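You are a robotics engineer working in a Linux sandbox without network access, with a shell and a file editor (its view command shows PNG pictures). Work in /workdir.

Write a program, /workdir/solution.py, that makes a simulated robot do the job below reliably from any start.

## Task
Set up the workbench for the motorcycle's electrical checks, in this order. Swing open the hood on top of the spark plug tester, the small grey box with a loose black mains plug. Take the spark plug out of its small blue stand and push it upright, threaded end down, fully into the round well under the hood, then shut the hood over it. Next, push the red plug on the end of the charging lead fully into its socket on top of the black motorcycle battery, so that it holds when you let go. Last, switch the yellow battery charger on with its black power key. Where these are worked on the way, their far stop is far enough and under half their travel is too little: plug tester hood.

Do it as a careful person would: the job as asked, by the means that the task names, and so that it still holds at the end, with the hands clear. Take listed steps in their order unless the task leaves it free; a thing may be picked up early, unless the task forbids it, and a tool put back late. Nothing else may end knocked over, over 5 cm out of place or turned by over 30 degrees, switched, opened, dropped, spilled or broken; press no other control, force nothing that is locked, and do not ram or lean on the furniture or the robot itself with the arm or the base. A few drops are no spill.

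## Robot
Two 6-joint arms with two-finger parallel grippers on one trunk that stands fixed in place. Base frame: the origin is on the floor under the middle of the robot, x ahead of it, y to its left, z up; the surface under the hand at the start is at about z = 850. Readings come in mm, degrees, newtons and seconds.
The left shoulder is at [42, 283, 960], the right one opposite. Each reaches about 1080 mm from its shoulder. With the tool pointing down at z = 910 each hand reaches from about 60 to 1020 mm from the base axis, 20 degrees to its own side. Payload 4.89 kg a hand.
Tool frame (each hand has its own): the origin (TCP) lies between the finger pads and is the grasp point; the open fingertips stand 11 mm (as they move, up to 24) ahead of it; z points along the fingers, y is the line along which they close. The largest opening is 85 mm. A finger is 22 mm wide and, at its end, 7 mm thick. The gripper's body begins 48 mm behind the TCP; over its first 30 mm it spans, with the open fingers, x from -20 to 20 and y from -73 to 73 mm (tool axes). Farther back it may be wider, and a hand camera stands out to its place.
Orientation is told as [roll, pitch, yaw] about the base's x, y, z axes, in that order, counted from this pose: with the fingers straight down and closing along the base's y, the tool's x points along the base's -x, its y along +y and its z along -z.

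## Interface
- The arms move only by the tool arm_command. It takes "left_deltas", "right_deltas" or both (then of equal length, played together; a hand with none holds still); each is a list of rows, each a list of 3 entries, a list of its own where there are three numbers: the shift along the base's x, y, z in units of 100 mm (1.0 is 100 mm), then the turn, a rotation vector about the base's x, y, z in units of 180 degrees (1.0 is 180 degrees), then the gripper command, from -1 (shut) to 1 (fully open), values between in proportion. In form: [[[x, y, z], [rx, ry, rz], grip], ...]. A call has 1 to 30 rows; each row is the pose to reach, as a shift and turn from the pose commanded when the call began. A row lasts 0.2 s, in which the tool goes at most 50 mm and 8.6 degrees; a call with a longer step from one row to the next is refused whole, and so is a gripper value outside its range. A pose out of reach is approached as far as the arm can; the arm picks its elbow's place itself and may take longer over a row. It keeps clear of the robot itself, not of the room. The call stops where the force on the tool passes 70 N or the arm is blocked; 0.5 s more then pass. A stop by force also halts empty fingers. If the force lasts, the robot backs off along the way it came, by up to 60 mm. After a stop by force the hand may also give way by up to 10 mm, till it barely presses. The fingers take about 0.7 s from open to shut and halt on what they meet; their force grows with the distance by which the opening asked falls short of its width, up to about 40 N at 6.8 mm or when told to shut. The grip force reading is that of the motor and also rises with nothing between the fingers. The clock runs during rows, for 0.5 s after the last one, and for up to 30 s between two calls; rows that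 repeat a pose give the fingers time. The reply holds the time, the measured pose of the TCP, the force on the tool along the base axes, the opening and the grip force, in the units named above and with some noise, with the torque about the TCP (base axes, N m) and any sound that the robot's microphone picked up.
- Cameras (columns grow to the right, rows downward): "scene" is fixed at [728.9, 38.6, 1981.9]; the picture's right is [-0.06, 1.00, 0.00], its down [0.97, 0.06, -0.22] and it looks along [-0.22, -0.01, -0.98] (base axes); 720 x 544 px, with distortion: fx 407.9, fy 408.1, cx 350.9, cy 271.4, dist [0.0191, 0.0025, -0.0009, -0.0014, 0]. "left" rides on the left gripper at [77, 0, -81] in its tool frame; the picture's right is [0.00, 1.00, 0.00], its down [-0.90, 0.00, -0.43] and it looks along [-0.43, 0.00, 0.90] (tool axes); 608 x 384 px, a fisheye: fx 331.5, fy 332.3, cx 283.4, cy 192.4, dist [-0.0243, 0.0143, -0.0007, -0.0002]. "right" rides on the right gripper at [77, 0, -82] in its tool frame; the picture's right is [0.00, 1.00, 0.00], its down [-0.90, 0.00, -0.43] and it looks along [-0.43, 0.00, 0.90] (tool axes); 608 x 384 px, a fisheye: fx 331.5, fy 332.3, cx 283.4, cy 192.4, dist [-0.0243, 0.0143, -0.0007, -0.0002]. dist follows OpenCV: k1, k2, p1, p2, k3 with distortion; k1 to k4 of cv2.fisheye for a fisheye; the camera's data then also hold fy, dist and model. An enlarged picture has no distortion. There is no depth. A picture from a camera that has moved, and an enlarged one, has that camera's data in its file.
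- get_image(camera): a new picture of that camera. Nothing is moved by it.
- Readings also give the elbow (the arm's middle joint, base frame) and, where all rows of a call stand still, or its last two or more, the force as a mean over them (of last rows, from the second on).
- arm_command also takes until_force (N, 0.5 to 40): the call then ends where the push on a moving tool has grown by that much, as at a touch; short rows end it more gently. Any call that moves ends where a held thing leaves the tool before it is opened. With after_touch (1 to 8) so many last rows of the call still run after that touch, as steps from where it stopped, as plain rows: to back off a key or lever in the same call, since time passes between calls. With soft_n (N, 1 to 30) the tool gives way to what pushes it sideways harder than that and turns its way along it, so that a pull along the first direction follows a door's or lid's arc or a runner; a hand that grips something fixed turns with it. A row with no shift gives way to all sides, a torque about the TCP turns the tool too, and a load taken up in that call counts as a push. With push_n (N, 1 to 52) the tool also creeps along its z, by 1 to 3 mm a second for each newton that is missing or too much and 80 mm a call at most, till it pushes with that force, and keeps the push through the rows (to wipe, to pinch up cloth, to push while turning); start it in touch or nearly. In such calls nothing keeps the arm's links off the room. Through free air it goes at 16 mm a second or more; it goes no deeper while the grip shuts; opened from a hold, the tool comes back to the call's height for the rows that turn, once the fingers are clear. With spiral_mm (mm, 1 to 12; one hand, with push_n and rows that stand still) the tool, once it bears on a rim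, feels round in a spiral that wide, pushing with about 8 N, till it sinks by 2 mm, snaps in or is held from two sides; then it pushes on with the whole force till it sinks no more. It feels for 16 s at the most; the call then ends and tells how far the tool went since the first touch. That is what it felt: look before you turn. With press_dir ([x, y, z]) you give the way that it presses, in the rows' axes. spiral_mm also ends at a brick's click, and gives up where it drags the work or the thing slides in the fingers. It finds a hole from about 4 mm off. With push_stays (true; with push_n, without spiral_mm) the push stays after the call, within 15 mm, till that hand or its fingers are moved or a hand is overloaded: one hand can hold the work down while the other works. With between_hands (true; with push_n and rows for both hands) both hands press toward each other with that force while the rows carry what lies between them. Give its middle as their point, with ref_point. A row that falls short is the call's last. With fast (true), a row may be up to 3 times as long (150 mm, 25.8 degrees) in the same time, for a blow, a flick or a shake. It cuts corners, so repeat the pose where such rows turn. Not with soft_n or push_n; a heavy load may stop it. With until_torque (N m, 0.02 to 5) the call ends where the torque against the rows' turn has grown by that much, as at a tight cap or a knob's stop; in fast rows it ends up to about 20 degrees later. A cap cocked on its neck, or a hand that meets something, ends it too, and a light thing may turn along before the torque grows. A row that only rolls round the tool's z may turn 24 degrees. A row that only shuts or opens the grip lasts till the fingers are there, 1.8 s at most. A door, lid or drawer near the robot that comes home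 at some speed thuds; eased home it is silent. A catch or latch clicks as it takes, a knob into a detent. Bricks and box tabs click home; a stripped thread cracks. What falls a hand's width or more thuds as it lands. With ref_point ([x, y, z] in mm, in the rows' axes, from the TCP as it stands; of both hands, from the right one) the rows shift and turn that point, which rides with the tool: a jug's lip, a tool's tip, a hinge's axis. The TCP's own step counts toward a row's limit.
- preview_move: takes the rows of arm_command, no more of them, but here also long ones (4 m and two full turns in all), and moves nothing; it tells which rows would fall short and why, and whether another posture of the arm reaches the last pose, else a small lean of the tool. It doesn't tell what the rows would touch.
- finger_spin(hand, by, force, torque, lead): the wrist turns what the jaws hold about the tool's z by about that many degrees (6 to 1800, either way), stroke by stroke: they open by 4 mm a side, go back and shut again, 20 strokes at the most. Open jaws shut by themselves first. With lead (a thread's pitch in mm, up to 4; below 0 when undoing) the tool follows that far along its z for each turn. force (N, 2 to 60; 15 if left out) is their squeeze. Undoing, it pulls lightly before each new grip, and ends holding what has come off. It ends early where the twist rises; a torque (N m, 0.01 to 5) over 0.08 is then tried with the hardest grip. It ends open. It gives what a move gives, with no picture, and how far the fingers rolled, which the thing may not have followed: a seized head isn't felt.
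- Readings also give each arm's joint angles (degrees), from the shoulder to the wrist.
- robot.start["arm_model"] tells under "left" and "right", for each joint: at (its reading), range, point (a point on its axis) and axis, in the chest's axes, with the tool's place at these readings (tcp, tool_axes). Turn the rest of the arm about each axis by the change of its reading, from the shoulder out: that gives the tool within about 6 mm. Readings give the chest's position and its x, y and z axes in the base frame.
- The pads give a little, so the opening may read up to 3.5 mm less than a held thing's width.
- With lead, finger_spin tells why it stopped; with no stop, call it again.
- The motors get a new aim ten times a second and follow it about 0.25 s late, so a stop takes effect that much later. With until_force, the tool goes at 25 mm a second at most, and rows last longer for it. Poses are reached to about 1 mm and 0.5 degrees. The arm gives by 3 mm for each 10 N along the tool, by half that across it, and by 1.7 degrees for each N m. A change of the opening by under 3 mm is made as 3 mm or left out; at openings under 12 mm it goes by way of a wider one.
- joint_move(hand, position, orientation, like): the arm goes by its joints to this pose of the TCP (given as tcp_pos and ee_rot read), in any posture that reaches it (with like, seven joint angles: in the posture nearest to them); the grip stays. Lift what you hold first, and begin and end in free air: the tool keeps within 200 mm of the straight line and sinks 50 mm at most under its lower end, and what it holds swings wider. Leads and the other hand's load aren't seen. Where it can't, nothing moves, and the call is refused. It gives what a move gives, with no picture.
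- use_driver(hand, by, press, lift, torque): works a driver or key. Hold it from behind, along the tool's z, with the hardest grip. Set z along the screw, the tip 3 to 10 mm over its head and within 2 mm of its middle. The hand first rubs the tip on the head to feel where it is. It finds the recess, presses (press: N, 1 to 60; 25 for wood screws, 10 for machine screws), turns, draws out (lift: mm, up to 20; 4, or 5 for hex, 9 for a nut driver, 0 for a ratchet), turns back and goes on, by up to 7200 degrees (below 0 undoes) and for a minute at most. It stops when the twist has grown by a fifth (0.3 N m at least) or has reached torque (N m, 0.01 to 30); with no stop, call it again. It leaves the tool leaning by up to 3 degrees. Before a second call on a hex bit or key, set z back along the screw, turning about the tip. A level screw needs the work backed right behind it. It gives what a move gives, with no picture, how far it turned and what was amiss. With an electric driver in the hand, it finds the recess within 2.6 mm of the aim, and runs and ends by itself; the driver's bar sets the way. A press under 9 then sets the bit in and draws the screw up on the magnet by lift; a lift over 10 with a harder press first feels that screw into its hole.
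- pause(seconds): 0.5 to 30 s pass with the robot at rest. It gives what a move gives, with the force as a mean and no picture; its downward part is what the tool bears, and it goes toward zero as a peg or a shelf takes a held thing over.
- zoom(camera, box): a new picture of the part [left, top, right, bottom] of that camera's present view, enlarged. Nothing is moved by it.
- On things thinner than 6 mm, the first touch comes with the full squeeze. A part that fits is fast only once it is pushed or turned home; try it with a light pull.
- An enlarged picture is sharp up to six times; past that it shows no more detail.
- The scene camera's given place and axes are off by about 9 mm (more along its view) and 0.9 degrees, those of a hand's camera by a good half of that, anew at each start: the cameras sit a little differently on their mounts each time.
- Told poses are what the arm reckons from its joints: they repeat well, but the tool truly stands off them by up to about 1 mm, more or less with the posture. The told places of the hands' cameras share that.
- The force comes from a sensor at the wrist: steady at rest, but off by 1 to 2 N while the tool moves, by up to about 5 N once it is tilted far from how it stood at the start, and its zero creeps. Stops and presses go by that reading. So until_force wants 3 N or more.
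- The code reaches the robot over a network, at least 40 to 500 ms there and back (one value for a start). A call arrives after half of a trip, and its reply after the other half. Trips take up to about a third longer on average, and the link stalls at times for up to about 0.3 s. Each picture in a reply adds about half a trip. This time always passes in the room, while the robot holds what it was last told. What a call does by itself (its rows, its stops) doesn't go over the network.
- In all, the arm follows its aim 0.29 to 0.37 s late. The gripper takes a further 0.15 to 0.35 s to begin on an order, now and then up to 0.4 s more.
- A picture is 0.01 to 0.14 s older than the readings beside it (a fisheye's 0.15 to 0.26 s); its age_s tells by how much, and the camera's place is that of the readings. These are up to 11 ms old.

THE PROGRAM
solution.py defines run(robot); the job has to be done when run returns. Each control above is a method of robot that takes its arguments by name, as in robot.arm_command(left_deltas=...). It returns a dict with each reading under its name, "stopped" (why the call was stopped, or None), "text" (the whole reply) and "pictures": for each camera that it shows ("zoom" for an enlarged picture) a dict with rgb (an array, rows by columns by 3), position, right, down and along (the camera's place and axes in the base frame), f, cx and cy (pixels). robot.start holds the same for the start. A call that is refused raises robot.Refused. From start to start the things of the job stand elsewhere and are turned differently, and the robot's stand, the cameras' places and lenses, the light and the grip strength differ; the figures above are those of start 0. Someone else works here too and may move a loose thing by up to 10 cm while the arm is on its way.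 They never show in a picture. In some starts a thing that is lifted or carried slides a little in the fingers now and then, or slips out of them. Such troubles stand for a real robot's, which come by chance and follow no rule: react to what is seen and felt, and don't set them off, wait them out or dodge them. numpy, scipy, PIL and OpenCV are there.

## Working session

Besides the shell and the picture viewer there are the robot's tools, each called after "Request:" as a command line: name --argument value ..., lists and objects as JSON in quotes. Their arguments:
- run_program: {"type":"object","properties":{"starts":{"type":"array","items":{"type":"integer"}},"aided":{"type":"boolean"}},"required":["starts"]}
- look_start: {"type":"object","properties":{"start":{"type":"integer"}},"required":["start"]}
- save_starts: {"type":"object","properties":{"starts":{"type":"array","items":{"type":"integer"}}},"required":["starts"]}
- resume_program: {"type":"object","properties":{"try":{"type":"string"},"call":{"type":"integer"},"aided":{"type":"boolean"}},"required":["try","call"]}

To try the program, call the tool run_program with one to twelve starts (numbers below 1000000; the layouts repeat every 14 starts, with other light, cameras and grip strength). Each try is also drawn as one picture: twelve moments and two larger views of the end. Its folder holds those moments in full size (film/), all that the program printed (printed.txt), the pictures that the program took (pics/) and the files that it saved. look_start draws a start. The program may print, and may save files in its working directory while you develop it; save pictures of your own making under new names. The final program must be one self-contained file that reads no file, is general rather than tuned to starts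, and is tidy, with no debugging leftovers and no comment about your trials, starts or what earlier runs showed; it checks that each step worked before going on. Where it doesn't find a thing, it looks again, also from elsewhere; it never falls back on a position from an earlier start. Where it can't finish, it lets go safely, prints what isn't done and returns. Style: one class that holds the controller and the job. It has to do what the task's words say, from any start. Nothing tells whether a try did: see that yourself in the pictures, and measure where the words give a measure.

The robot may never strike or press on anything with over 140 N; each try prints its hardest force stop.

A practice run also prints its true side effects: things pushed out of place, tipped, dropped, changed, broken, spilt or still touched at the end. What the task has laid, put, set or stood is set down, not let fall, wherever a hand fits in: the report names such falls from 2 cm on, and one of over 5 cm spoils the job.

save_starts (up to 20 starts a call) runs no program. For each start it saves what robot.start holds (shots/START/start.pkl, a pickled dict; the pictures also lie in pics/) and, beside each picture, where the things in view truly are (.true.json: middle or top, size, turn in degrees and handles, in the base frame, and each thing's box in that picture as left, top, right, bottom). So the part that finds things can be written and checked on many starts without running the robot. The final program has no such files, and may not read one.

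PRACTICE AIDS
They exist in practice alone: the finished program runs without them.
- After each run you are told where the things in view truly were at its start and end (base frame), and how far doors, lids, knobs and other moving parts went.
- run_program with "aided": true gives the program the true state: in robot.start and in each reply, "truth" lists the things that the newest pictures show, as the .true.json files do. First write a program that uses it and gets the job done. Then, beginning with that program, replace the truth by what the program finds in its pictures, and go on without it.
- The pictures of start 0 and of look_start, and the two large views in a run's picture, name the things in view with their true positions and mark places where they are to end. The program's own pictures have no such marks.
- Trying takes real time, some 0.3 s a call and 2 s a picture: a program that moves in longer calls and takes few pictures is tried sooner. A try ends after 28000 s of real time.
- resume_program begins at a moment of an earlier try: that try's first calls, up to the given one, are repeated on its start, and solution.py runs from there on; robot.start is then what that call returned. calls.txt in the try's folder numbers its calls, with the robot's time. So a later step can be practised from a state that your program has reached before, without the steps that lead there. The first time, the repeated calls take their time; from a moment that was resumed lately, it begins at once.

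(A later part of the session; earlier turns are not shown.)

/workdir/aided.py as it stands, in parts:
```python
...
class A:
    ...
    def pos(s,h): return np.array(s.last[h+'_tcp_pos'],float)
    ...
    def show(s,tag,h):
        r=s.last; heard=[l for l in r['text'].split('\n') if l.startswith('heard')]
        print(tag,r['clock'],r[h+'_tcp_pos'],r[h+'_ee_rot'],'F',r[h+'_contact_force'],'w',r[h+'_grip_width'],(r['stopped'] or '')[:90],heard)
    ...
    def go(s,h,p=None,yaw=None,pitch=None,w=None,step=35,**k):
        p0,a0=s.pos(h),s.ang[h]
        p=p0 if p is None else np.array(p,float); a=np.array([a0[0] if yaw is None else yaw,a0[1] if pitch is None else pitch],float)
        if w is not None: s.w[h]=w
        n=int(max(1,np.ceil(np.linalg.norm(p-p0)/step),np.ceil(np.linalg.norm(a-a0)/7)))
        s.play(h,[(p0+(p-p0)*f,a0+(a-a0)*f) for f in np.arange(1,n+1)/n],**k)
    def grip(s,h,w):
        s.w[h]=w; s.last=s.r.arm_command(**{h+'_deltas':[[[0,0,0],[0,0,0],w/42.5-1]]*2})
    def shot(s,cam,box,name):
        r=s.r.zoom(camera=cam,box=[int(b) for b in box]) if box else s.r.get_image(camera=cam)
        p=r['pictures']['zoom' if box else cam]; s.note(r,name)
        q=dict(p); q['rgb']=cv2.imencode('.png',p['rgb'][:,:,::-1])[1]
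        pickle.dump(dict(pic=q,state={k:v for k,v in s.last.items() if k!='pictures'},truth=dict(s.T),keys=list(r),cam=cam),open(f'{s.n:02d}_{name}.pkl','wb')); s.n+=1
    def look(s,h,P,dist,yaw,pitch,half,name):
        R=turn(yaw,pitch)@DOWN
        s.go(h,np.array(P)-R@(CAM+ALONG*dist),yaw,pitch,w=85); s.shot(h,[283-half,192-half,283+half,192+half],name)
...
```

Request:
run_program --starts '[2,8]' --aided true

```text
start 2: the program ran to its end; ended at 177 s after 104 calls; force stops 0; side effects: none; picture: runs/008_start2/film.png
truly, at the start (base frame, mm): plug tester hood middle [385.0, -100.0, 973.0], turned to -0.0 degrees (shut 0.0, open 80.0); spark plug middle [420.0, 143.0, 896.0], turned -90.0 degrees; plug tester well top [400.0, -100.0, 910.0], turned -90.0 degrees; motorcycle battery middle [690.0, 87.0, 921.0], turned -179.0 degrees; charger power key middle [935.0, 58.0, 924.0], slid to -0.0 (shut 0.0, open 2.0); plug test key middle [310.0, -149.0, 911.0], slid to -0.0 (shut 0.0, open 2.0); copper paste tin middle [525.0, 210.0, 863.0], turned -90.0 degrees; spark plug tester middle [364.0, -100.0, 889.0], turned -90.0 degrees; spark plug tester plug middle [440.0, -250.0, 871.0], turned -90.0 degrees; spark plug tester cord middle [391.0, -209.0, 868.0]; spark plug stand middle [420.0, 120.0, 861.0], turned -90.0 degrees; radiator cap middle [635.0, 280.0, 856.0], turned -90.0 degrees; sponge middle [530.0, -255.0, 866.0]; spanner middle [580.0, 70.0, 854.0], turned -90.0 degrees; bronze bush middle [720.0, 300.0, 890.0], slid to 0.0 (shut 0.0, open 26.0); wire brush middle [625.0, -160.0, 870.0], turned -90.0 degrees
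truly, at the end (base frame, mm): plug tester hood middle [388.0, -100.0, 975.0], turned to 2.3 degrees (shut 0.0, open 80.0); spark plug middle [400.0, -101.0, 951.0], turned -90.0 degrees; plug tester well top [400.0, -100.0, 910.0], turned -90.0 degrees; motorcycle battery middle [690.0, 87.0, 921.0], turned -179.0 degrees; charger power key middle [935.0, 58.0, 924.0], slid to -0.0 (shut 0.0, open 2.0); charging plug middle [750.0, -15.0, 865.0], turned -90.0 degrees; front sprocket middle [700.0, -120.0, 854.0], turned -90.0 degrees; charging lead middle [821.0, 94.0, 855.0]; bath timer dial middle [812.0, -155.0, 914.0], turned to 0.0 degrees (shut 0.0, open 90.0); spanner middle [580.0, 70.0, 854.0], turned -90.0 degrees; wire brush middle [625.0, -160.0, 870.0], turned -90.0 degrees; float bowl middle [700.0, -228.0, 867.0], turned -80.0 degrees; charger voltage slider middle [936.0, 123.0, 930.0], slid to 24.0 (shut 0.0, open 24.0); battery charger middle [960.0, 100.0, 887.0], turned -90.0 degrees; ultrasonic bath middle [898.0, -230.0, 925.0], turned -90.0 degrees; ultrasonic bath lid middle [926.0, -230.0, 1005.0], turned to -0.0 degrees (shut 0.0, open 100.0)
truly, parts that move: plug tester hood turns from 0 (shut) to 80 (open) degrees: -0 at the start, -0 to 80 on the way, 2.3 at the end; charger power key slides from 0 (shut) to 2 (open) mm: -0 at the start, -0 to -0 on the way, -0 at the end; plug test key slides from 0 (shut) to 2 (open) mm: -0 at the start, -0 to -0 on the way, -0 at the end; bronze bush slides from 0 (shut) to 26 (open) mm: 0 at the start, 0 to 0 on the way, 0 at the end; press ram slides from 0 (shut) to 36 (open) mm: 0 at the start, 0 to 0 on the way, 0 at the end; bath timer dial turns from 0 (shut) to 90 (open) degrees: 0 at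 the start, 0 to 0 on the way, 0 at the end; bath start key slides from 0 (shut) to 2 (open) mm: -0 at the start, -0 to -0 on the way, -0 at the end; charger voltage slider slides from 0 (shut) to 24 (open) mm: 24 at the start, 24 to 24 on the way, 24 at the end
tab 37.3 [311.4, -100.1, 1021.5] [0.4, -45.3, -0.6] F [0.7, -1.4, -0.4] w 30.0  []
arc 42.1 [514.2, -99.7, 1061.6] [0.2, 31.2, 0.5] F [1.0, 1.5, 2.5] w 30.0  []
end 45.0 [524.7, -99.5, 1055.8] [0.0, 35.9, 0.0] F [-0.3, 0.6, 0.9] w 30.0 stopped in row 11 (right hand): the force on the tool changed by as much as was asked; the []
  moved sp0 spark plug [420.0, 143.0, 896.0] -> [420.0, 143.0, 896.0] -90.0 1
   in hand sp0 [ -0.3  -0.2 -20.9] 1 w 12.5
  moved sp1 spark plug [420.0, 143.0, 896.0] -> [420.0, 143.0, 991.0] -90.0 1
   in hand sp1 [ -0.1  -0.1 -21. ] 1 w 12.5
  moved sp2 spark plug [420.0, 143.0, 991.0] -> [400.0, -99.0, 991.0] -90.0 1
   in hand sp2 [ -0.2   0.4 -20.7] 1 w 12.5
  moved sp3 spark plug [400.0, -99.0, 991.0] -> [400.0, -100.0, 979.0] -90.0 1
   in hand sp3 [ -0.4   0.3 -21.3] 1 w 12.5
touch 111.0 [400.3, -100.6, 971.9] [0.1, 0.1, 0.2] F [-0.5, 0.1, 1.1] w 12.5 stopped in row 12 (left hand): the force on the tool changed by as much as was asked; the  []
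  moved sp4 spark plug [400.0, -100.0, 979.0] -> [400.0, -101.0, 951.0] -90.0 1
   in hand sp4 [ -0.3  -0.4 -20.9] 1 w 12.5
push 113.3 [400.5, -101.2, 971.8] [0.1, 0.0, 0.2] F [-2.3, 1.9, 15.9] w 12.5  []
open 115.6 [400.6, -101.2, 971.9] [0.1, 0.0, 0.2] F [-0.8, 0.0, 0.5] w 34.8  []
up 117.5 [400.5, -101.1, 1025.0] [0.1, 0.0, 0.2] F [-0.1, -0.4, -0.1] w 34.8  []
  moved seated spark plug [400.0, -101.0, 951.0] -> [400.0, -101.0, 951.0] -90.0 0
spark {'name': 'spark plug', 'centre': [400.0, -101.0, 951.0], 'size': [20.0, 21.0, 82.0], 'yaw': -90.0, 'tilt': 0, 'foot_top_z': [910.0, 992.0]}
tab 141.1 [524.5, -99.6, 1055.9] [-0.3, 34.7, -0.2] F [-0.3, 1.6, -0.4] w 30.0  []
arc 145.9 [319.1, -100.1, 1030.1] [-0.2, -40.9, 0.2] F [0.0, -0.4, -0.2] w 30.0  []
end 147.6 [316.4, -100.3, 1027.2] [0.0, -42.5, 0.2] F [-2.2, 0.5, 0.6] w 30.0 stopped in row 5 (right hand): the force on the tool changed by as much as was asked; the  []
STOP 176.9 [750.0, -15.3, 932.1] [0.0, 0.1, 0.2] F [-1.0, 1.0, -0.1] w 45.1 stopped in row 3 (left hand): the force on the tool changed by as much as was asked; the c []
[]
stopped

start 8: the program ran to its end; ended at 227 s after 133 calls; force stops 0; side effects: none; picture: runs/008_start8/film.png
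truly, at the start (base frame, mm): plug tester hood middle [385.0, 0.0, 973.0], turned to -0.0 degrees (shut 0.0, open 80.0); spark plug middle [420.0, 242.0, 896.0], turned -90.0 degrees; plug tester well top [400.0, 0.0, 910.0], turned -90.0 degrees; motorcycle battery middle [681.0, 233.0, 921.0], turned -103.0 degrees; charger power key middle [935.0, 158.0, 924.0], slid to -0.0 (shut 0.0, open 2.0); plug test key middle [310.0, -49.0, 911.0], slid to -0.0 (shut 0.0, open 2.0); spark plug tester middle [364.0, 0.0, 889.0], turned -90.0 degrees; spark plug tester plug middle [440.0, -150.0, 871.0], turned -90.0 degrees; spark plug tester cord middle [391.0, -109.0, 868.0]; copper paste tin middle [525.0, 310.0, 863.0], turned -90.0 degrees; sponge middle [530.0, -155.0, 866.0]; spark plug stand middle [420.0, 220.0, 861.0], turned -90.0 degrees
truly, at the end (base frame, mm): plug tester hood middle [386.0, 0.0, 973.0], turned to -0.0 degrees (shut 0.0, open 80.0); spark plug middle [399.0, 0.0, 951.0], turned -90.0 degrees; plug tester well top [401.0, 0.0, 910.0], turned -90.0 degrees; motorcycle battery middle [681.0, 233.0, 921.0], turned -103.0 degrees; charger power key middle [935.0, 158.0, 924.0], slid to -0.0 (shut 0.0, open 2.0); lid middle [540.0, -700.0, 1065.0], turned 180.0 degrees; charging plug middle [682.0, 233.0, 993.0], turned -90.0 degrees; measuring jug middle [530.0, -520.0, 922.0], turned -90.0 degrees; bronze bush middle [720.0, 400.0, 890.0], slid to 0.0 (shut 0.0, open 26.0); press ram middle [910.0, 440.0, 1045.0], slid to 0.0 (shut 0.0, open 36.0); radiator cap middle [635.0, 380.0, 856.0], turned -90.0 degrees; copper paste tin middle [525.0, 310.0, 863.0], turned -90.0 degrees; brake disc middle [570.0, -320.0, 852.0], turned -90.0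 degrees; motor oil bottle middle [540.0, -700.0, 961.0], turned 180.0 degrees; M10 hex bolt middle [670.0, -514.0, 858.0], turned -10.0 degrees; suspension rocker middle [720.0, 400.0, 864.0], turned -90.0 degrees
truly, parts that move: plug tester hood turns from 0 (shut) to 80 (open) degrees: -0 at the start, -0 to 80 on the way, -0 at the end; charger power key slides from 0 (shut) to 2 (open) mm: -0 at the start, -0 to 1.2 on the way, -0 at the end; plug test key slides from 0 (shut) to 2 (open) mm: -0 at the start, -0 to -0 on the way, -0 at the end; bronze bush slides from 0 (shut) to 26 (open) mm: 0 at the start, 0 to 0 on the way, 0 at the end; press ram slides from 0 (shut) to 36 (open) mm: 0 at the start, 0 to 0 on the way, 0 at the end; press lever turns from 0 (shut) to 114 (open) degrees: 0 at the start, 0 to 0 on the way, 0 at the end; bath timer dial turns from 0 (shut) to 90 (open) degrees: 0 at the start, 0 to 0 on the way, 0 at the end; bath start key slides from 0 (shut) to 2 (open) mm: -0 at the start, -0 to -0 on the way, -0 at the end
[400.0, 0.0, 951.0] -90.0 0
spark {'name': 'spark plug', 'centre': [400.0, 0.0, 951.0], 'size': [20.0, 21.0, 82.0], 'yaw': -90.0, 'tilt': 0, 'foot_top_z': [910.0, 992.0]}
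tab 139.7 [523.4, -0.0, 1056.1] [-0.4, 34.9, -0.2] F [1.0, 1.1, -0.2] w 30.0  []
arc 144.5 [319.7, -0.4, 1030.8] [0.4, -41.0, -0.4] F [-1.0, -1.1, 1.7] w 30.0  []
end 147.5 [310.2, -0.3, 1020.4] [0.1, -46.1, -0.1] F [-0.9, -1.9, 1.9] w 30.0 stopped in row 12 (right hand): the force on the tool changed by as much as was asked; the []
  moved after80 spark plug [400.0, 0.0, 951.0] -> [399.0, 0.0, 951.0] -90.0 2
   in hand rp0 [  0.1   0.2 -22.4] 0 w 23.9
  moved rp1 charging plug [750.0, 85.0, 865.0] -> [750.0, 85.0, 925.0] -90.0 0
   in hand rp1 [  0.1  -0.1 -22. ] 0 w 23.9
  moved rp2 charging plug [750.0, 85.0, 925.0] -> [740.0, 85.0, 1022.0] -90.0 0
   in hand rp2 [  0.    0.2 -22.7] 0 w 23.9
  moved rp3 charging plug [740.0, 85.0, 1022.0] -> [681.0, 233.0, 1028.0] -90.0 0
   in hand rp3 [ -0.1  -0.5 -22.6] 0 w 23.9
  moved rp4 charging plug [681.0, 233.0, 1028.0] -> [681.0, 233.0, 1013.0] -90.0 0
   in hand rp4 [  0.1  -0.2 -22.7] 0 w 23.9
touch 192.1 [681.2, 233.1, 1022.5] [0.1, 0.1, 0.1] F [0.4, -0.5, -0.4] w 23.9 stopped in row 9 (left hand): the force on the tool changed by as much as was asked; the c []
push 201.6 [682.1, 233.3, 1014.9] [-0.7, 1.2, 0.0] F [-2.7, 0.5, 0.7] w 23.9 stopped in row 8 (left hand): it sank and bears again, or is held from two sides; the comm ['heard: snap']
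['the left tool went since the first touch: [1.0, 0.3, -6.9]', 'heard: snap', 'stopped in row 8 (left hand): it sank and bears again, or is held from two sides; the commanded pose is now the measured one']
  moved rp5 charging plug [681.0, 233.0, 1013.0] -> [682.0, 233.0, 993.0] -90.0 1
   in hand rp5 [ -0.1  -0.3 -21.9] 1 w 23.9
open 203.5 [683.0, 233.4, 1014.7] [-0.7, 1.1, 0.0] F [-0.1, -0.2, 0.2] w 45.2  []
up 204.9 [682.7, 233.2, 1054.7] [-0.3, 0.0, 0.0] F [-0.1, -0.3, -0.5] w 45.2  []
red {'name': 'charging plug', 'centre': [682.0, 233.0, 993.0], 'size': [24.0, 24.0, 30.0], 'yaw': -90.0, 'tilt': 1, 'foot_top_z': [978.0, 1008.0]}
  sound 218.2 [933.6, 158.3, 950.1] [-0.1, -28.2, -0.2] F [-0.1, 0.1, 3.7] w 0.0 stopped in row 14 (left hand): the force on the tool changed by as much as was asked; the  ['heard: click']
key 218.2 [933.6, 158.3, 950.1] [-0.1, -28.2, -0.2] F [-0.1, 0.1, 3.7] w 0.0 stopped in row 14 (left hand): the force on the tool changed by as much as was asked; the  ['heard: click']
```

```bash
cd /workdir && tail -n 22 runs/008_start2/calls.txt | head -n 12; cat > ex5.py <<'EOF'
def run(robot):
    s=A(robot); h='left'
    s.go(h,s.pos(h)+[0,0,110]); s.go(h,[600,100,1120],0,0,w=85)
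    def side(n):
        s.look(h,[400,-100,985],200,-90,-55,60,n); print(n,s.T['plug tester hood']['now'],s.T['spark plug'])
    s.go(h,[420,80,1120],-90,-30); side('side0')
    s.go(h,[400,100,1150],-90,0); s.go(h,[346,-100,1070],0,0,w=0); s.go(h,[346,-100,1020],step=2,until_force=3,ok=True); s.show('t',h)
    for f in (3,6,10,15,20):
        s.last=robot.arm_command(left_deltas=[[[0,0,0],[0,0,0],-1]]*6,push_n=f); s.show('p',h); s.shot(h,None,'x'); print(s.T['plug tester hood']['now'],s.T['spark plug']['centre'],s.T['spark plug']['tilt'])
    s.go(h,[346,-100,1100]); s.go(h,[420,80,1120],-90,-30,w=85); side('side1')
    s.go(h,[450,130,1150],0,0,w=45)
    s.go('right',[450,-250,1230],90,-30); s.go('right',[450,-200,1270],90,-64.5)
    s.shot('right',[133,42,433,342],'g0')
    s.go(h,None,90,0,w=45); s.shot('right',[133,42,433,342],'g1')
    s.go(h,None,90,0,w=0); s.grip(h,0); s.shot('right',[133,42,433,342],'g2')
    s.go(h,None,-90,0,w=85); s.shot('right',[133,42,433,342],'g3')
EOF
sed '/^def run/,$d' aided.py | cat - ex5.py > solution.py
```

```text
83 138.7 s arm_command
84 141.1 s arm_command
85 145.9 s arm_command
86 147.6 s arm_command
87 149.3 s arm_command
88 150.8 s arm_command
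89 152.2 s arm_command
90 154.7 s arm_command
91 154.9 s zoom
92 156.5 s arm_command
93 159.9 s arm_command
94 162.9 s arm_command
```

Request:
resume_program --try "008_start2" --call 104 --aided true

```text
start 2: the program ran to its end; ended at 242 s after 33 calls; force stops 0; side effects: none; picture: runs/009_start2/film.png
truly, at the start (base frame, mm): plug tester hood middle [385.0, -100.0, 973.0], turned to -0.0 degrees (shut 0.0, open 80.0); spark plug middle [420.0, 143.0, 896.0], turned -90.0 degrees; plug tester well top [400.0, -100.0, 910.0], turned -90.0 degrees; motorcycle battery middle [690.0, 87.0, 921.0], turned -179.0 degrees; charger power key middle [935.0, 58.0, 924.0], slid to -0.0 (shut 0.0, open 2.0); plug test key middle [310.0, -149.0, 911.0], slid to -0.0 (shut 0.0, open 2.0); copper paste tin middle [525.0, 210.0, 863.0], turned -90.0 degrees; spark plug tester middle [364.0, -100.0, 889.0], turned -90.0 degrees; spark plug tester plug middle [440.0, -250.0, 871.0], turned -90.0 degrees; spark plug tester cord middle [391.0, -209.0, 868.0]; spark plug stand middle [420.0, 120.0, 861.0], turned -90.0 degrees; radiator cap middle [635.0, 280.0, 856.0], turned -90.0 degrees; sponge middle [530.0, -255.0, 866.0]; spanner middle [580.0, 70.0, 854.0], turned -90.0 degrees; bronze bush middle [720.0, 300.0, 890.0], slid to 0.0 (shut 0.0, open 26.0); wire brush middle [625.0, -160.0, 870.0], turned -90.0 degrees
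truly, at the end (base frame, mm): plug tester hood middle [385.0, -100.0, 973.0], turned to -0.0 degrees (shut 0.0, open 80.0); plug tester well top [400.0, -100.0, 910.0], turned -90.0 degrees; motorcycle battery middle [690.0, 87.0, 921.0], turned -179.0 degrees; charger power key middle [935.0, 58.0, 924.0], slid to -0.0 (shut 0.0, open 2.0); spark plug stand middle [420.0, 120.0, 861.0], turned -90.0 degrees; copper paste tin middle [525.0, 210.0, 863.0], turned -90.0 degrees; spanner middle [580.0, 70.0, 854.0], turned -90.0 degrees; spark plug tester middle [364.0, -100.0, 889.0], turned -90.0 degrees; radiator cap middle [635.0, 280.0, 856.0], turned -90.0 degrees; plug test key middle [310.0, -149.0, 911.0], slid to -0.0 (shut 0.0, open 2.0); spark plug tester plug middle [440.0, -250.0, 871.0], turned -90.0 degrees; spark plug tester cord middle [391.0, -209.0, 868.0]; bronze bush middle [720.0, 300.0, 890.0], slid to 0.0 (shut 0.0, open 26.0); sponge middle [530.0, -255.0, 866.0]; suspension rocker middle [720.0, 300.0, 864.0], turned -90.0 degrees; wire brush middle [625.0, -160.0, 870.0], turned -90.0 degrees
truly, parts that move: plug tester hood turns from 0 (shut) to 80 (open) degrees: -0 at the start, -0 to 80 on the way, -0 at the end; charger power key slides from 0 (shut) to 2 (open) mm: -0 at the start, -0 to -0 on the way, -0 at the end; plug test key slides from 0 (shut) to 2 (open) mm: -0 at the start, -0 to -0 on the way, -0 at the end; bronze bush slides from 0 (shut) to 26 (open) mm: 0 at the start, 0 to 0 on the way, 0 at the end; press ram slides from 0 (shut) to 36 (open) mm: 0 at the start, 0 to 0 on the way, 0 at the end; bath timer dial turns from 0 (shut) to 90 (open) degrees: 0 at the start, 0 to 0 on the way, 0 at the end; bath start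 key slides from 0 (shut) to 2 (open) mm: -0 at the start, -0 to -0 on the way, -0 at the end; charger voltage slider slides from 0 (shut) to 24 (open) mm: 24 at the start, 24 to 24 on the way, 24 at the end
side0 2.3 {'name': 'spark plug', 'centre': [400.0, -101.0, 951.0], 'size': [20.0, 21.0, 82.0], 'yaw': -90.0, 'tilt': 0, 'foot_top_z': [910.0, 992.0]}
t 197.7 [346.3, -100.2, 1038.0] [0.1, 0.4, -0.1] F [-0.7, 1.1, 1.8] w 0.0 stopped in row 18 (left hand): the force on the tool changed by as much as was asked; the  []
p 199.8 [346.3, -100.1, 1037.9] [0.1, 0.4, -0.1] F [-0.7, 1.2, 3.7] w 0.0  []
  moved x spark plug [400.0, -101.0, 951.0] -> [399.0, -101.0, 951.0] -90.0 2
-0.0 [399.0, -101.0, 951.0] 2
p 202.2 [346.2, -100.1, 1037.9] [0.1, 0.3, -0.1] F [-0.8, 1.5, 5.9] w 0.0  []
-0.0 [399.0, -101.0, 951.0] 2
p 204.6 [346.2, -100.1, 1037.8] [0.1, 0.3, -0.1] F [-1.3, 2.3, 10.5] w 0.0  []
-0.0 [399.0, -101.0, 951.0] 2
p 207.0 [346.2, -100.1, 1037.8] [0.0, 0.3, -0.1] F [-1.7, 2.8, 14.6] w 0.0  []
-0.0 [399.0, -101.0, 951.0] 2
p 209.4 [346.2, -100.1, 1037.8] [0.0, 0.2, -0.1] F [-2.1, 3.5, 19.3] w 0.0  []
-0.0 [399.0, -101.0, 951.0] 2
side1 -0.0 {'name': 'spark plug', 'centre': [399.0, -101.0, 951.0], 'size': [20.0, 21.0, 82.0], 'yaw': -90.0, 'tilt': 2, 'foot_top_z': [910.0, 992.0]}
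```

```bash
cd /workdir; ls; cat aided.py; ls runs; ls runs/009_start2
```

```text
aided.py
base.py
cal.py
cal2.py
cal3.py
design.py
ex1.py
ex2.py
ex3.py
ex4.py
ex5.py
mont.py
pics
runs
shots
solution.py
start0
tmp
tri.py
tri2.py
x0.npy
import numpy as np, cv2, pickle
from scipy.spatial.transform import Rotation as Rot
np.set_printoptions(precision=1,suppress=True,linewidth=200)
DOWN = np.diag([-1.0, 1.0, -1.0])
CAM=np.array([77,0,-81.5]); ALONG=np.array([-0.43,0,0.9028])
def turn(yaw=0,pitch=0): return Rot.from_euler('ZY',[yaw,pitch],degrees=True).as_matrix()
class Stop(Exception): pass
class A:
    def __init__(s,robot):
        s.r=robot; s.last=robot.start; s.w={'left':85,'right':85}; s.ang={'left':np.zeros(2),'right':np.zeros(2)}
        s.T={}; s.note(robot.start,'start'); s.n=0
    def note(s,r,tag):
        for t in r.get('truth',[]):
            o=s.T.get(t['name']); s.T[t['name']]=t
            if o and 'centre' in t and 'corners' not in t and (np.abs(np.subtract(o['centre'],t['centre'])).max()>2.5 or o.get('tilt')!=t.get('tilt')) and t['name']!='plug tester hood':
                print('  moved',tag,t['name'],o['centre'],'->',t['centre'],t.get('yaw'),t.get('tilt'))
    def pos(s,h): return np.array(s.last[h+'_tcp_pos'],float)
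    def ori(s,h): return Rot.from_euler('xyz',s.last[h+'_ee_rot'],degrees=True).as_matrix()@DOWN
    def show(s,tag,h):
        r=s.last; heard=[l for l in r['text'].split('\n') if l.startswith('heard')]
        print(tag,r['clock'],r[h+'_tcp_pos'],r[h+'_ee_rot'],'F',r[h+'_contact_force'],'w',r[h+'_grip_width'],(r['stopped'] or '')[:90],heard)
    def rows(s,h,poses):
        p0,R0=s.pos(h),s.ori(h)
        return [[list((p-p0)/100),list(Rot.from_matrix(turn(*a)@DOWN@R0.T).as_rotvec()/np.pi),s.w[h]/42.5-1] for p,a in poses]
    def play(s,h,poses,ok=False,**k):
        for i in range(0,len(poses),28):
            rows=s.rows(h,poses[i:i+28])
            s.last=s.r.arm_command(**{h+'_deltas':rows+[rows[-1]]*(0 if 'push_n' in k else 1)},**k)
            if 'heard' in s.last['text']: s.show('  sound',h)
            if s.last['stopped'] or 'out of reach' in s.last['text']:
                if ok: break
                s.show('STOP',h); print([l for l in s.last['text'].split('\n') if 'reach' in l]); raise Stop()
        s.ang[h]=poses[-1][1]
    def go(s,h,p=None,yaw=None,pitch=None,w=None,step=35,**k):
        p0,a0=s.pos(h),s.ang[h]
        p=p0 if p is None else np.array(p,float); a=np.array([a0[0] if yaw is None else yaw,a0[1] if pitch is None else pitch],float)
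        if w is not None: s.w[h]=w
        n=int(max(1,np.ceil(np.linalg.norm(p-p0)/step),np.ceil(np.linalg.norm(a-a0)/7)))
        s.play(h,[(p0+(p-p0)*f,a0+(a-a0)*f) for f in np.arange(1,n+1)/n],**k)
    def grip(s,h,w):
        s.w[h]=w; s.last=s.r.arm_command(**{h+'_deltas':[[[0,0,0],[0,0,0],w/42.5-1]]*2})
    def shot(s,cam,box,name):
        r=s.r.zoom(camera=cam,box=[int(b) for b in box]) if box else s.r.get_image(camera=cam)
        p=r['pictures']['zoom' if box else cam]; s.note(r,name)
        q=dict(p); q['rgb']=cv2.imencode('.png',p['rgb'][:,:,::-1])[1]
        pickle.dump(dict(pic=q,state={k:v for k,v in s.last.items() if k!='pictures'},truth=dict(s.T),keys=list(r),cam=cam),open(f'{s.n:02d}_{name}.pkl','wb')); s.n+=1
    def look(s,h,P,dist,yaw,pitch,half,name):
        R=turn(yaw,pitch)@DOWN
        s.go(h,np.array(P)-R@(CAM+ALONG*dist),yaw,pitch,w=85); s.shot(h,[283-half,192-half,283+half,192+half],name)
    def park(s,h):
        g=1 if h=='left' else -1
        p=s.pos(h); s.go(h,[min(p[0],620),p[1],max(p[2],1180)]); s.go(h,[560,g*420,1260],0,0,w=85)
    def calib(s,h):
        g=1 if h=='left' else -1
        for i,(x,y,z,yaw,pitch) in enumerate([(560,150,1120,-30,25),(560,260,1120,-140,-15),(450,330,1120,-70,-10),(450,200,1270,0,10),(480,100,1120,70,-10),(340,200,1120,0,-20)]):
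            s.go(h,[x,g*y,z],g*yaw,pitch); s.shot(h,[113,0,453,340],f'cal_{h}{i}')
    def c(s,n): return np.array(s.T[n].get('centre',s.T[n].get('top')),float)
    def hood(s,a0,a1):
        h='right'
        for k in range(3):
            c=s.c('spark plug tester'); yaw=s.T['spark plug tester']['yaw']+90; c[2]=850
            o=c+turn(yaw)@[36,0,0]
            s.look(h,o+turn(yaw)@[-25,0,100],290,yaw,0,140,f'hood{a0}')
            if np.abs(s.c('spark plug tester')-c)[:2].max()<3: break
        def pose(a): return o+turn(yaw)@(np.array([38,0,62])+turn(0,a)@[-126.5,0,109.5]),np.array([yaw,a-45.])
        p,a=pose(a0); back=-(turn(*a)@DOWN)[:,2]*45
        s.go(h,p+back+[0,0,25],*a,w=50); s.go(h,p+back); s.shot(h,[143,90,423,370],f'pre{a0}')
        s.go(h,p,step=5,until_force=6); s.grip(h,24); s.show('tab',h)
        s.play(h,[pose(x) for x in np.linspace(a0,a1,20)[1:]]); s.show('arc',h)
        s.play(h,[pose(x) for x in a1+np.sign(a1-a0)*np.arange(.5,6.1,.5)],ok=True,until_force=4); s.show('end',h)
        s.grip(h,50); s.go(h,s.pos(h)-s.ori(h)[:,2]*45); s.go(h,s.pos(h)+[0,0,50])
        s.look(h,o+turn(yaw)@[-25,0,100],290,yaw,0,140,f'after{a0}')
        s.park(h)
    def held(s,name,n):
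        s.shot('left',[193,130,373,310],name); print('   in hand',name,s.c(n)-s.pos('left'),s.T[n].get('tilt'),'w',s.last['left_grip_width'])
    def run(s):
        s.shot('scene',None,'scene0')
        s.park('left'); s.calib('right')
        s.hood(0,76)
        h='left'; s.calib(h)
        s.look(h,s.c('plug tester well')+[-25,0,20],290,0,0,140,'tester_open')
        s.look(h,s.c('plug tester well')+[0,0,19],250,0,0,50,'well')
        for k in range(3):
            c=s.c('spark plug'); s.go(h,[c[0],c[1],1100]); s.look(h,c,230,0,0,90,'stand')
            if np.abs(s.c('spark plug')-c).max()>3: continue
            s.go(h,[c[0],c[1],975],w=40); s.shot(h,[183,100,383,300],'stand_near')
            if np.abs(s.c('spark plug')-c).max()<3: break
        s.go(h,[c[0],c[1],917],step=5,until_force=6); s.grip(h,0); s.held('sp0','spark plug')
        s.go(h,s.pos(h)+[0,0,25],step=8); s.go(h,s.pos(h)+[0,0,70]); s.held('sp1','spark plug')
        w=s.c('plug tester well')
        s.go(h,[w[0]-35,w[1]+90*np.sign(c[1]-w[1]),1012]); s.go(h,[w[0]-35,w[1],1012]);  s.go(h,[w[0],w[1],1012]); s.held('sp2','spark plug')
        s.shot('right',None,'obs')
        if s.last['left_grip_width']>5:
            w=s.c('plug tester well'); d=s.c('spark plug')-s.pos(h)
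            s.go(h,[w[0]-d[0],w[1]-d[1],1000]); s.held('sp3','spark plug')
            s.go(h,[w[0]-d[0],w[1]-d[1],960],step=3,until_force=5,ok=True); s.show('touch',h); s.held('sp4','spark plug')
            s.last=s.r.arm_command(left_deltas=[[[0,0,0],[0,0,0],-1]]*6,push_n=15); s.show('push',h)
            s.grip(h,35); s.show('open',h)
        s.go(h,s.pos(h)+[0,0,60],step=20); s.show('up',h)
        s.look(h,w+[0,0,40],250,0,0,70,'seated'); s.look(h,w+[-25,0,20],330,0,0,170,'seated_wide'); print('spark',s.T['spark plug'])
        s.park(h); s.shot('scene',None,'scene1')
        s.hood(80,4)
        s.look(h,[760,120,900],420,0,-10,190,'far')
        for k in range(3):
            c=s.c('motorcycle battery'); c[2]=980; s.look(h,c,230,0,0,130,'battery')
            if np.abs(s.c('motorcycle battery')-c)[:2].max()<3: break
        for k in range(3):
            c=s.c('charging plug'); s.go(h,[c[0]-52,c[1],1085]); s.look(h,c,300,0,0,70,'red')
            if np.abs(s.c('charging plug')-c).max()>3: continue
            s.go(h,[c[0],c[1],1030],w=45); s.go(h,[c[0],c[1],935],step=8,until_force=8); s.shot(h,[183,100,383,300],'red_near')
            if np.abs(s.c('charging plug')-c).max()<3: break
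            s.go(h,[c[0],c[1],1030])
        s.go(h,[c[0]-.5,c[1],887],step=5,until_force=6); s.grip(h,0); s.held('rp0','charging plug')
        s.go(h,s.pos(h)+[0,0,60],step=15); s.held('rp1','charging plug')
        s.go(h,[c[0]-10,c[1],1045],step=20); s.held('rp2','charging plug')
        w=s.c('motorcycle battery'); s.go(h,[w[0],w[1],1050],step=20); s.held('rp3','charging plug')
        if s.last['left_grip_width']>5:
            w=s.c('motorcycle battery'); d=s.c('charging plug')-s.pos(h)
            s.go(h,[w[0]-d[0],w[1]-d[1],1036]); s.held('rp4','charging plug')
            s.go(h,[w[0]-d[0],w[1]-d[1],1005],step=2,until_force=4,ok=True); s.show('touch',h)
            s.last=s.r.arm_command(left_deltas=[[[0,0,0],[0,0,0],-1]]*8,push_n=30,spiral_mm=4); s.show('push',h); print([l for l in s.last['text'].split('\n') if not l.startswith(('left_','right_','chest','clock','left joints'))]); s.held('rp5','charging plug')
            s.grip(h,45); s.show('open',h)
        s.go(h,s.pos(h)+[0,0,40],step=20); s.show('up',h)
        w[2]=990; s.look(h,w,230,0,0,130,'plugged'); s.look(h,[760,120,900],420,0,-10,190,'far2'); print('red',s.T['charging plug'])
        k=s.c('charger power key')+[0,0,2]
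        s.look(h,k+[20,35,0],310,0,-28,110,'charger')
        R=turn(0,-28)@DOWN; tip=R@[11,0,24]
        s.go(h,k+[0,0,20]-tip,w=0); s.grip(h,0); s.go(h,k+[0,0,-6]-tip,step=2,until_force=4,ok=True); s.show('key',h)
        s.go(h,s.pos(h)+[0,0,30]); s.look(h,k+[20,35,0],310,0,-28,110,'charger_on')
        s.park(h)
def run(robot):
    try: A(robot).run()
    except Stop: print('stopped')
002_start0
003_start0
004_start0
005_start0
006_start0
007_start0
008_start2
008_start8
009_start2
00_side0.pkl
01_x.pkl
02_x.pkl
03_x.pkl
04_x.pkl
05_x.pkl
06_side1.pkl
07_g0.pkl
08_g1.pkl
09_g2.pkl
10_g3.pkl
calls.txt
film
film.png
pics
printed.txt
solution.py
```

```bash
cd /workdir; cat cal.py cal2.py mont.py base.py
```

```text
import pickle,cv2,numpy as np,itertools,time
from scipy.optimize import least_squares
from base import *
np.set_printoptions(precision=2,suppress=True,linewidth=200)
def load(f):
    d=pickle.load(open(f,'rb')); p=d['pic']; p['state']=d['state']; return p
def axes(p):
    A=np.array([p['right'],p['down'],p['along']]).T
    u,_,vt=np.linalg.svd(A); return u@vt
def rays(p,uv):
    return np.c_[(uv[:,0]-p['cx'])/p['f'],(uv[:,1]-p['cy'])/p['f'],np.ones(len(uv))]
def corrected(p,x):
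    A=axes(p); q=dict(p)
    q['position']=p['position']+A@x[:3]
    A=A@Rot.from_rotvec(x[3:6],degrees=True).as_matrix()
    q['right'],q['down'],q['along']=A.T
    return q
def calibrate(pics,verbose=True):
    sift=cv2.SIFT_create(2500,contrastThreshold=0.015)
    F=[]
    for p in pics:
        g=cv2.cvtColor(p['rgb'],cv2.COLOR_RGB2GRAY)
        k,d=sift.detectAndCompute(g,None)
        F.append((rays(p,np.array([a.pt for a in k])),d))
    A=[axes(p) for p in pics]; C=[p['position'] for p in pics]
    I,J,U,V=[],[],[],[]
    bf=cv2.BFMatcher()
    for i,j in itertools.combinations(range(len(pics)),2):
        m=[a for a,b in bf.knnMatch(F[i][1],F[j][1],k=2) if a.distance<0.75*b.distance]
        for a in m: I.append(i);J.append(j);U.append(F[i][0][a.queryIdx]);V.append(F[j][0][a.trainIdx])
    I,J,U,V=map(np.array,(I,J,U,V)); A=np.array(A);C=np.array(C)
    def gap(x,s=slice(None)):
        Rc=Rot.from_rotvec(x[3:6],degrees=True).as_matrix()
        ci=C[I[s]]+A[I[s]]@x[:3]; cj=C[J[s]]+A[J[s]]@x[:3]
        u=np.einsum('nij,nj->ni',A[I[s]],U[s]@Rc.T); v=np.einsum('nij,nj->ni',A[J[s]],V[s]@Rc.T)
        a=ci+u*((x[6]-ci[:,2])/u[:,2])[:,None]; b=cj+v*((x[6]-cj[:,2])/v[:,2])[:,None]
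        return (a-b)[:,:2]
    x=np.r_[np.zeros(6),850.]
    ok=np.linalg.norm(gap(x),axis=1)<30
    for sc in (4,1.5,0.5,0.3):
        x=least_squares(lambda x:gap(x,ok).ravel(),x,loss='cauchy',f_scale=sc).x
    e=np.linalg.norm(gap(x),axis=1)
    if verbose: print(len(I),ok.sum(),(e<1).sum(),x,np.median(e[e<1.5]))
    return x
if __name__=='__main__':
    P=[load(f'runs/004_start0/c{k}.pkl') for k in range(9)]
    t=time.time(); x=calibrate(P); print(time.time()-t)
    for sub in ([0,1,2,5],[0,2,3,5,6],[1,8,2,5],[1,4,7,8],[0,3,6],[1,8,4,3,7,6],[0,2,5]):
        print(sub); calibrate([P[i] for i in sub])
from cal import *
def matches(pics):
    sift=cv2.SIFT_create(2500,contrastThreshold=0.015,enable_precise_upscale=True)
    F=[]
    for p in pics:
        g=cv2.cvtColor(p['rgb'],cv2.COLOR_RGB2GRAY)
        k,d=sift.detectAndCompute(g,None)
        F.append((rays(p,np.array([a.pt for a in k])),d))
    I,J,U,V=[],[],[],[]
    bf=cv2.BFMatcher()
    for i,j in itertools.combinations(range(len(pics)),2):
        m=[a for a,b in bf.knnMatch(F[i][1],F[j][1],k=2) if a.distance<0.75*b.distance]
        for a in m: I.append(i);J.append(j);U.append(F[i][0][a.queryIdx]);V.append(F[j][0][a.trainIdx])
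    return tuple(map(np.array,(I,J,U,V)))
def fit(pics,M,free,perview=0):
    I,J,U,V=M
    A=np.array([axes(p) for p in pics]); C=np.array([p['position'] for p in pics]); n=len(pics)
    x0=np.r_[np.zeros(6),850.,0,0,0,0,np.zeros(6*n)]
    free=list(free)+(list(range(11,11+6*n)) if perview else [])
    def gap(y,s=slice(None)):
        x=x0.copy(); x[free]=y
        Rc=Rot.from_rotvec(x[3:6],degrees=True).as_matrix()
        e=x[11:].reshape(n,6)
        Aa=Rot.from_rotvec(e[:,3:]*0.1,degrees=True).as_matrix()@A@Rc; Ca=C+A@x[:3]+e[:,:3]
        def und(W):
            w=W.copy(); r2=(w[:,:2]**2).sum(1,keepdims=True); w[:,:2]=(w[:,:2]+x[9:11]/100)*(1+x[7]/100+x[8]/100*r2); return w
        u=np.einsum('nij,nj->ni',Aa[I[s]],und(U[s]))
        P=Ca[I[s]]+u*((x[6]-Ca[I[s]][:,2])/u[:,2])[:,None]
        c=np.einsum('nji,nj->ni',Aa[J[s]],P-Ca[J[s]])
        return (c[:,:2]/c[:,2:]-und(V[s])[:,:2])*650
    y=x0[free]
    ok=np.linalg.norm(gap(y),axis=1)<40
    k=len(free)-(6*n if perview else 0)
    for sc in (6,2,0.7):
        y=least_squares(lambda y:np.r_[gap(y,ok).ravel(),np.repeat(y[k:]*0.1*perview,20)],y,loss='cauchy',f_scale=sc).x
    e=np.linalg.norm(gap(y),axis=1)
    print((e<1.5).sum(),y[:k],np.median(e[e<3]).round(2))
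    if perview: print(y[k:].reshape(n,6))
    return y
if __name__=='__main__':
    P=[load(f'runs/004_start0/c{k}.pkl') for k in range(9)]
    M=matches(P)
    fit(P,M,range(7)); fit(P,M,range(8)); fit(P,M,range(9)); fit(P,M,range(11)); fit(P,M,range(9),1)
    P+=[load(f'runs/004_start0/{k}.pkl') for k in ['v0','v1','v2','v3','v4','v5','v6','v7','v8','w0','w1','w2']]
    M=matches(P)
    fit(P,M,range(7)); fit(P,M,range(8)); fit(P,M,range(9)); fit(P,M,range(11))
    for p in P[:12]:
        s=p['state']; R=rpy(*s['left_ee_rot']); print(R.T@(p['position']-s['left_tcp_pos']),p['f'],p['cx'],p['cy'])
import sys,cv2,numpy as np
# usage: mont.py out cols size files...
out,cols,size=sys.argv[1],int(sys.argv[2]),int(sys.argv[3])
ims=[]
for f in sys.argv[4:]:
    im=cv2.imread(f); s=size/im.shape[1]
    ims.append(cv2.resize(im,None,fx=s,fy=s,interpolation=cv2.INTER_AREA if s<1 else cv2.INTER_CUBIC))
H=max(i.shape[0] for i in ims)
ims=[cv2.copyMakeBorder(i,0,H-i.shape[0],0,size-i.shape[1],cv2.BORDER_CONSTANT) for i in ims]
while len(ims)%cols: ims.append(np.zeros_like(ims[0]))
cv2.imwrite(out,np.vstack([np.hstack(ims[i:i+cols]) for i in range(0,len(ims),cols)]))
import numpy as np, cv2, pickle
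from scipy.spatial.transform import Rotation as Rot
DOWN = np.diag([-1.0, 1.0, -1.0])
def rpy(r,p,y): return Rot.from_euler('xyz',[r,p,y],degrees=True).as_matrix()@DOWN
class B:
    def __init__(s, robot):
        s.r=robot; s.last=robot.start; s.n=0
        s.grip={h: s.last[h+'_grip_width']/42.5-1 for h in ('left','right')}
        s.grip={h: min(1,max(-1,g)) for h,g in s.grip.items()}
    def pos(s,h): return np.array(s.last[h+'_tcp_pos'],float)
    def ori(s,h): return rpy(*s.last[h+'_ee_rot'])
    def cmd(s,h,rows,**k):
        s.last=s.r.arm_command(**{h+'_deltas':rows},**k); return s.last
    def move(s,h,p=None,R=None,grip=None,step=40,hold=1,**k):
        p0,R0=s.pos(h),s.ori(h)
        d=np.zeros(3) if p is None else np.array(p,float)-p0
        rv=np.zeros(3) if R is None else Rot.from_matrix(R@R0.T).as_rotvec(degrees=True)
        if grip is not None: s.grip[h]=grip
        n=int(max(1,np.ceil(np.linalg.norm(d)/step),np.ceil(np.linalg.norm(rv)/8)))
        rows=[[list(d*(i+1)/n/100),list(rv*(i+1)/n/180),s.grip[h]] for i in range(n)]
        rows+=[rows[-1]]*hold
        return s.cmd(h,rows[:30],**k)
    def save(s,name,pic):
        pickle.dump(dict(pic=pic,state={k:v for k,v in s.last.items() if k not in('pictures',)}),open(name+'.pkl','wb'))
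        cv2.imwrite(name+'.png',np.asarray(pic['rgb'])[:,:,::-1])
    def snap(s,cam,name):
        r=s.r.get_image(camera=cam); p=r['pictures'][cam]; s.save(name,p); return p
    def zoom(s,cam,box,name):
        r=s.r.zoom(camera=cam,box=[int(b) for b in box]); p=r['pictures']['zoom']; s.save(name,p); return p
def project(pic,P):
    d=np.atleast_2d(np.array(P,float))-pic['position']
    c=d@np.array([pic['right'],pic['down'],pic['along']]).T
    K=np.array([[pic['f'],0,pic['cx']],[0,pic.get('fy',pic['f']),pic['cy']],[0,0,1]])
    dist=np.array(pic.get('dist',[0,0,0,0,0]),float)
    if pic.get('model')=='fisheye':
        return cv2.fisheye.projectPoints(c[None],np.zeros(3),np.zeros(3),K,dist)[0][0]
    return cv2.projectPoints(c,np.zeros(3),np.zeros(3),K,dist)[0][:,0]
def Rx(a): return Rot.from_euler('x',a,degrees=True).as_matrix()
def Ry(a): return Rot.from_euler('y',a,degrees=True).as_matrix()
def Rz(a): return Rot.from_euler('z',a,degrees=True).as_matrix()
CAM=np.array([77,0,-81.5]); ALONG=np.array([-0.43,0,0.9028])
def lookpose(P,dist,yaw,pitch,roll=0):
    R=Rz(yaw)@Ry(pitch)@Rx(roll)@DOWN
    return np.array(P,float)-R@(CAM+ALONG*dist),R
np.set_printoptions(precision=1,suppress=True,linewidth=200)
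def show(b,tag,h='left'):
    r=b.last
    extra=[l for l in r['text'].split('\n') if not l.startswith(('clock','left_','right_','chest','left joints allow','right joints allow'))]
    print(tag,r['clock'],r[h+'_tcp_pos'],r[h+'_ee_rot'],'F',r[h+'_contact_force'],'T',r[h+'_torque'],'w',r[h+'_grip_width'],r[h+'_gripper_force'],r['stopped'],extra)
def G(w): return w/42.5-1
def tr(b,name):
    for t in b.last.get('truth',[]):
        if t['name']==name: return t
def must(b):
    if b.last['stopped'] or 'out of reach' in b.last['text']: raise SystemExit(print('ABORT',b.last['text']))
```

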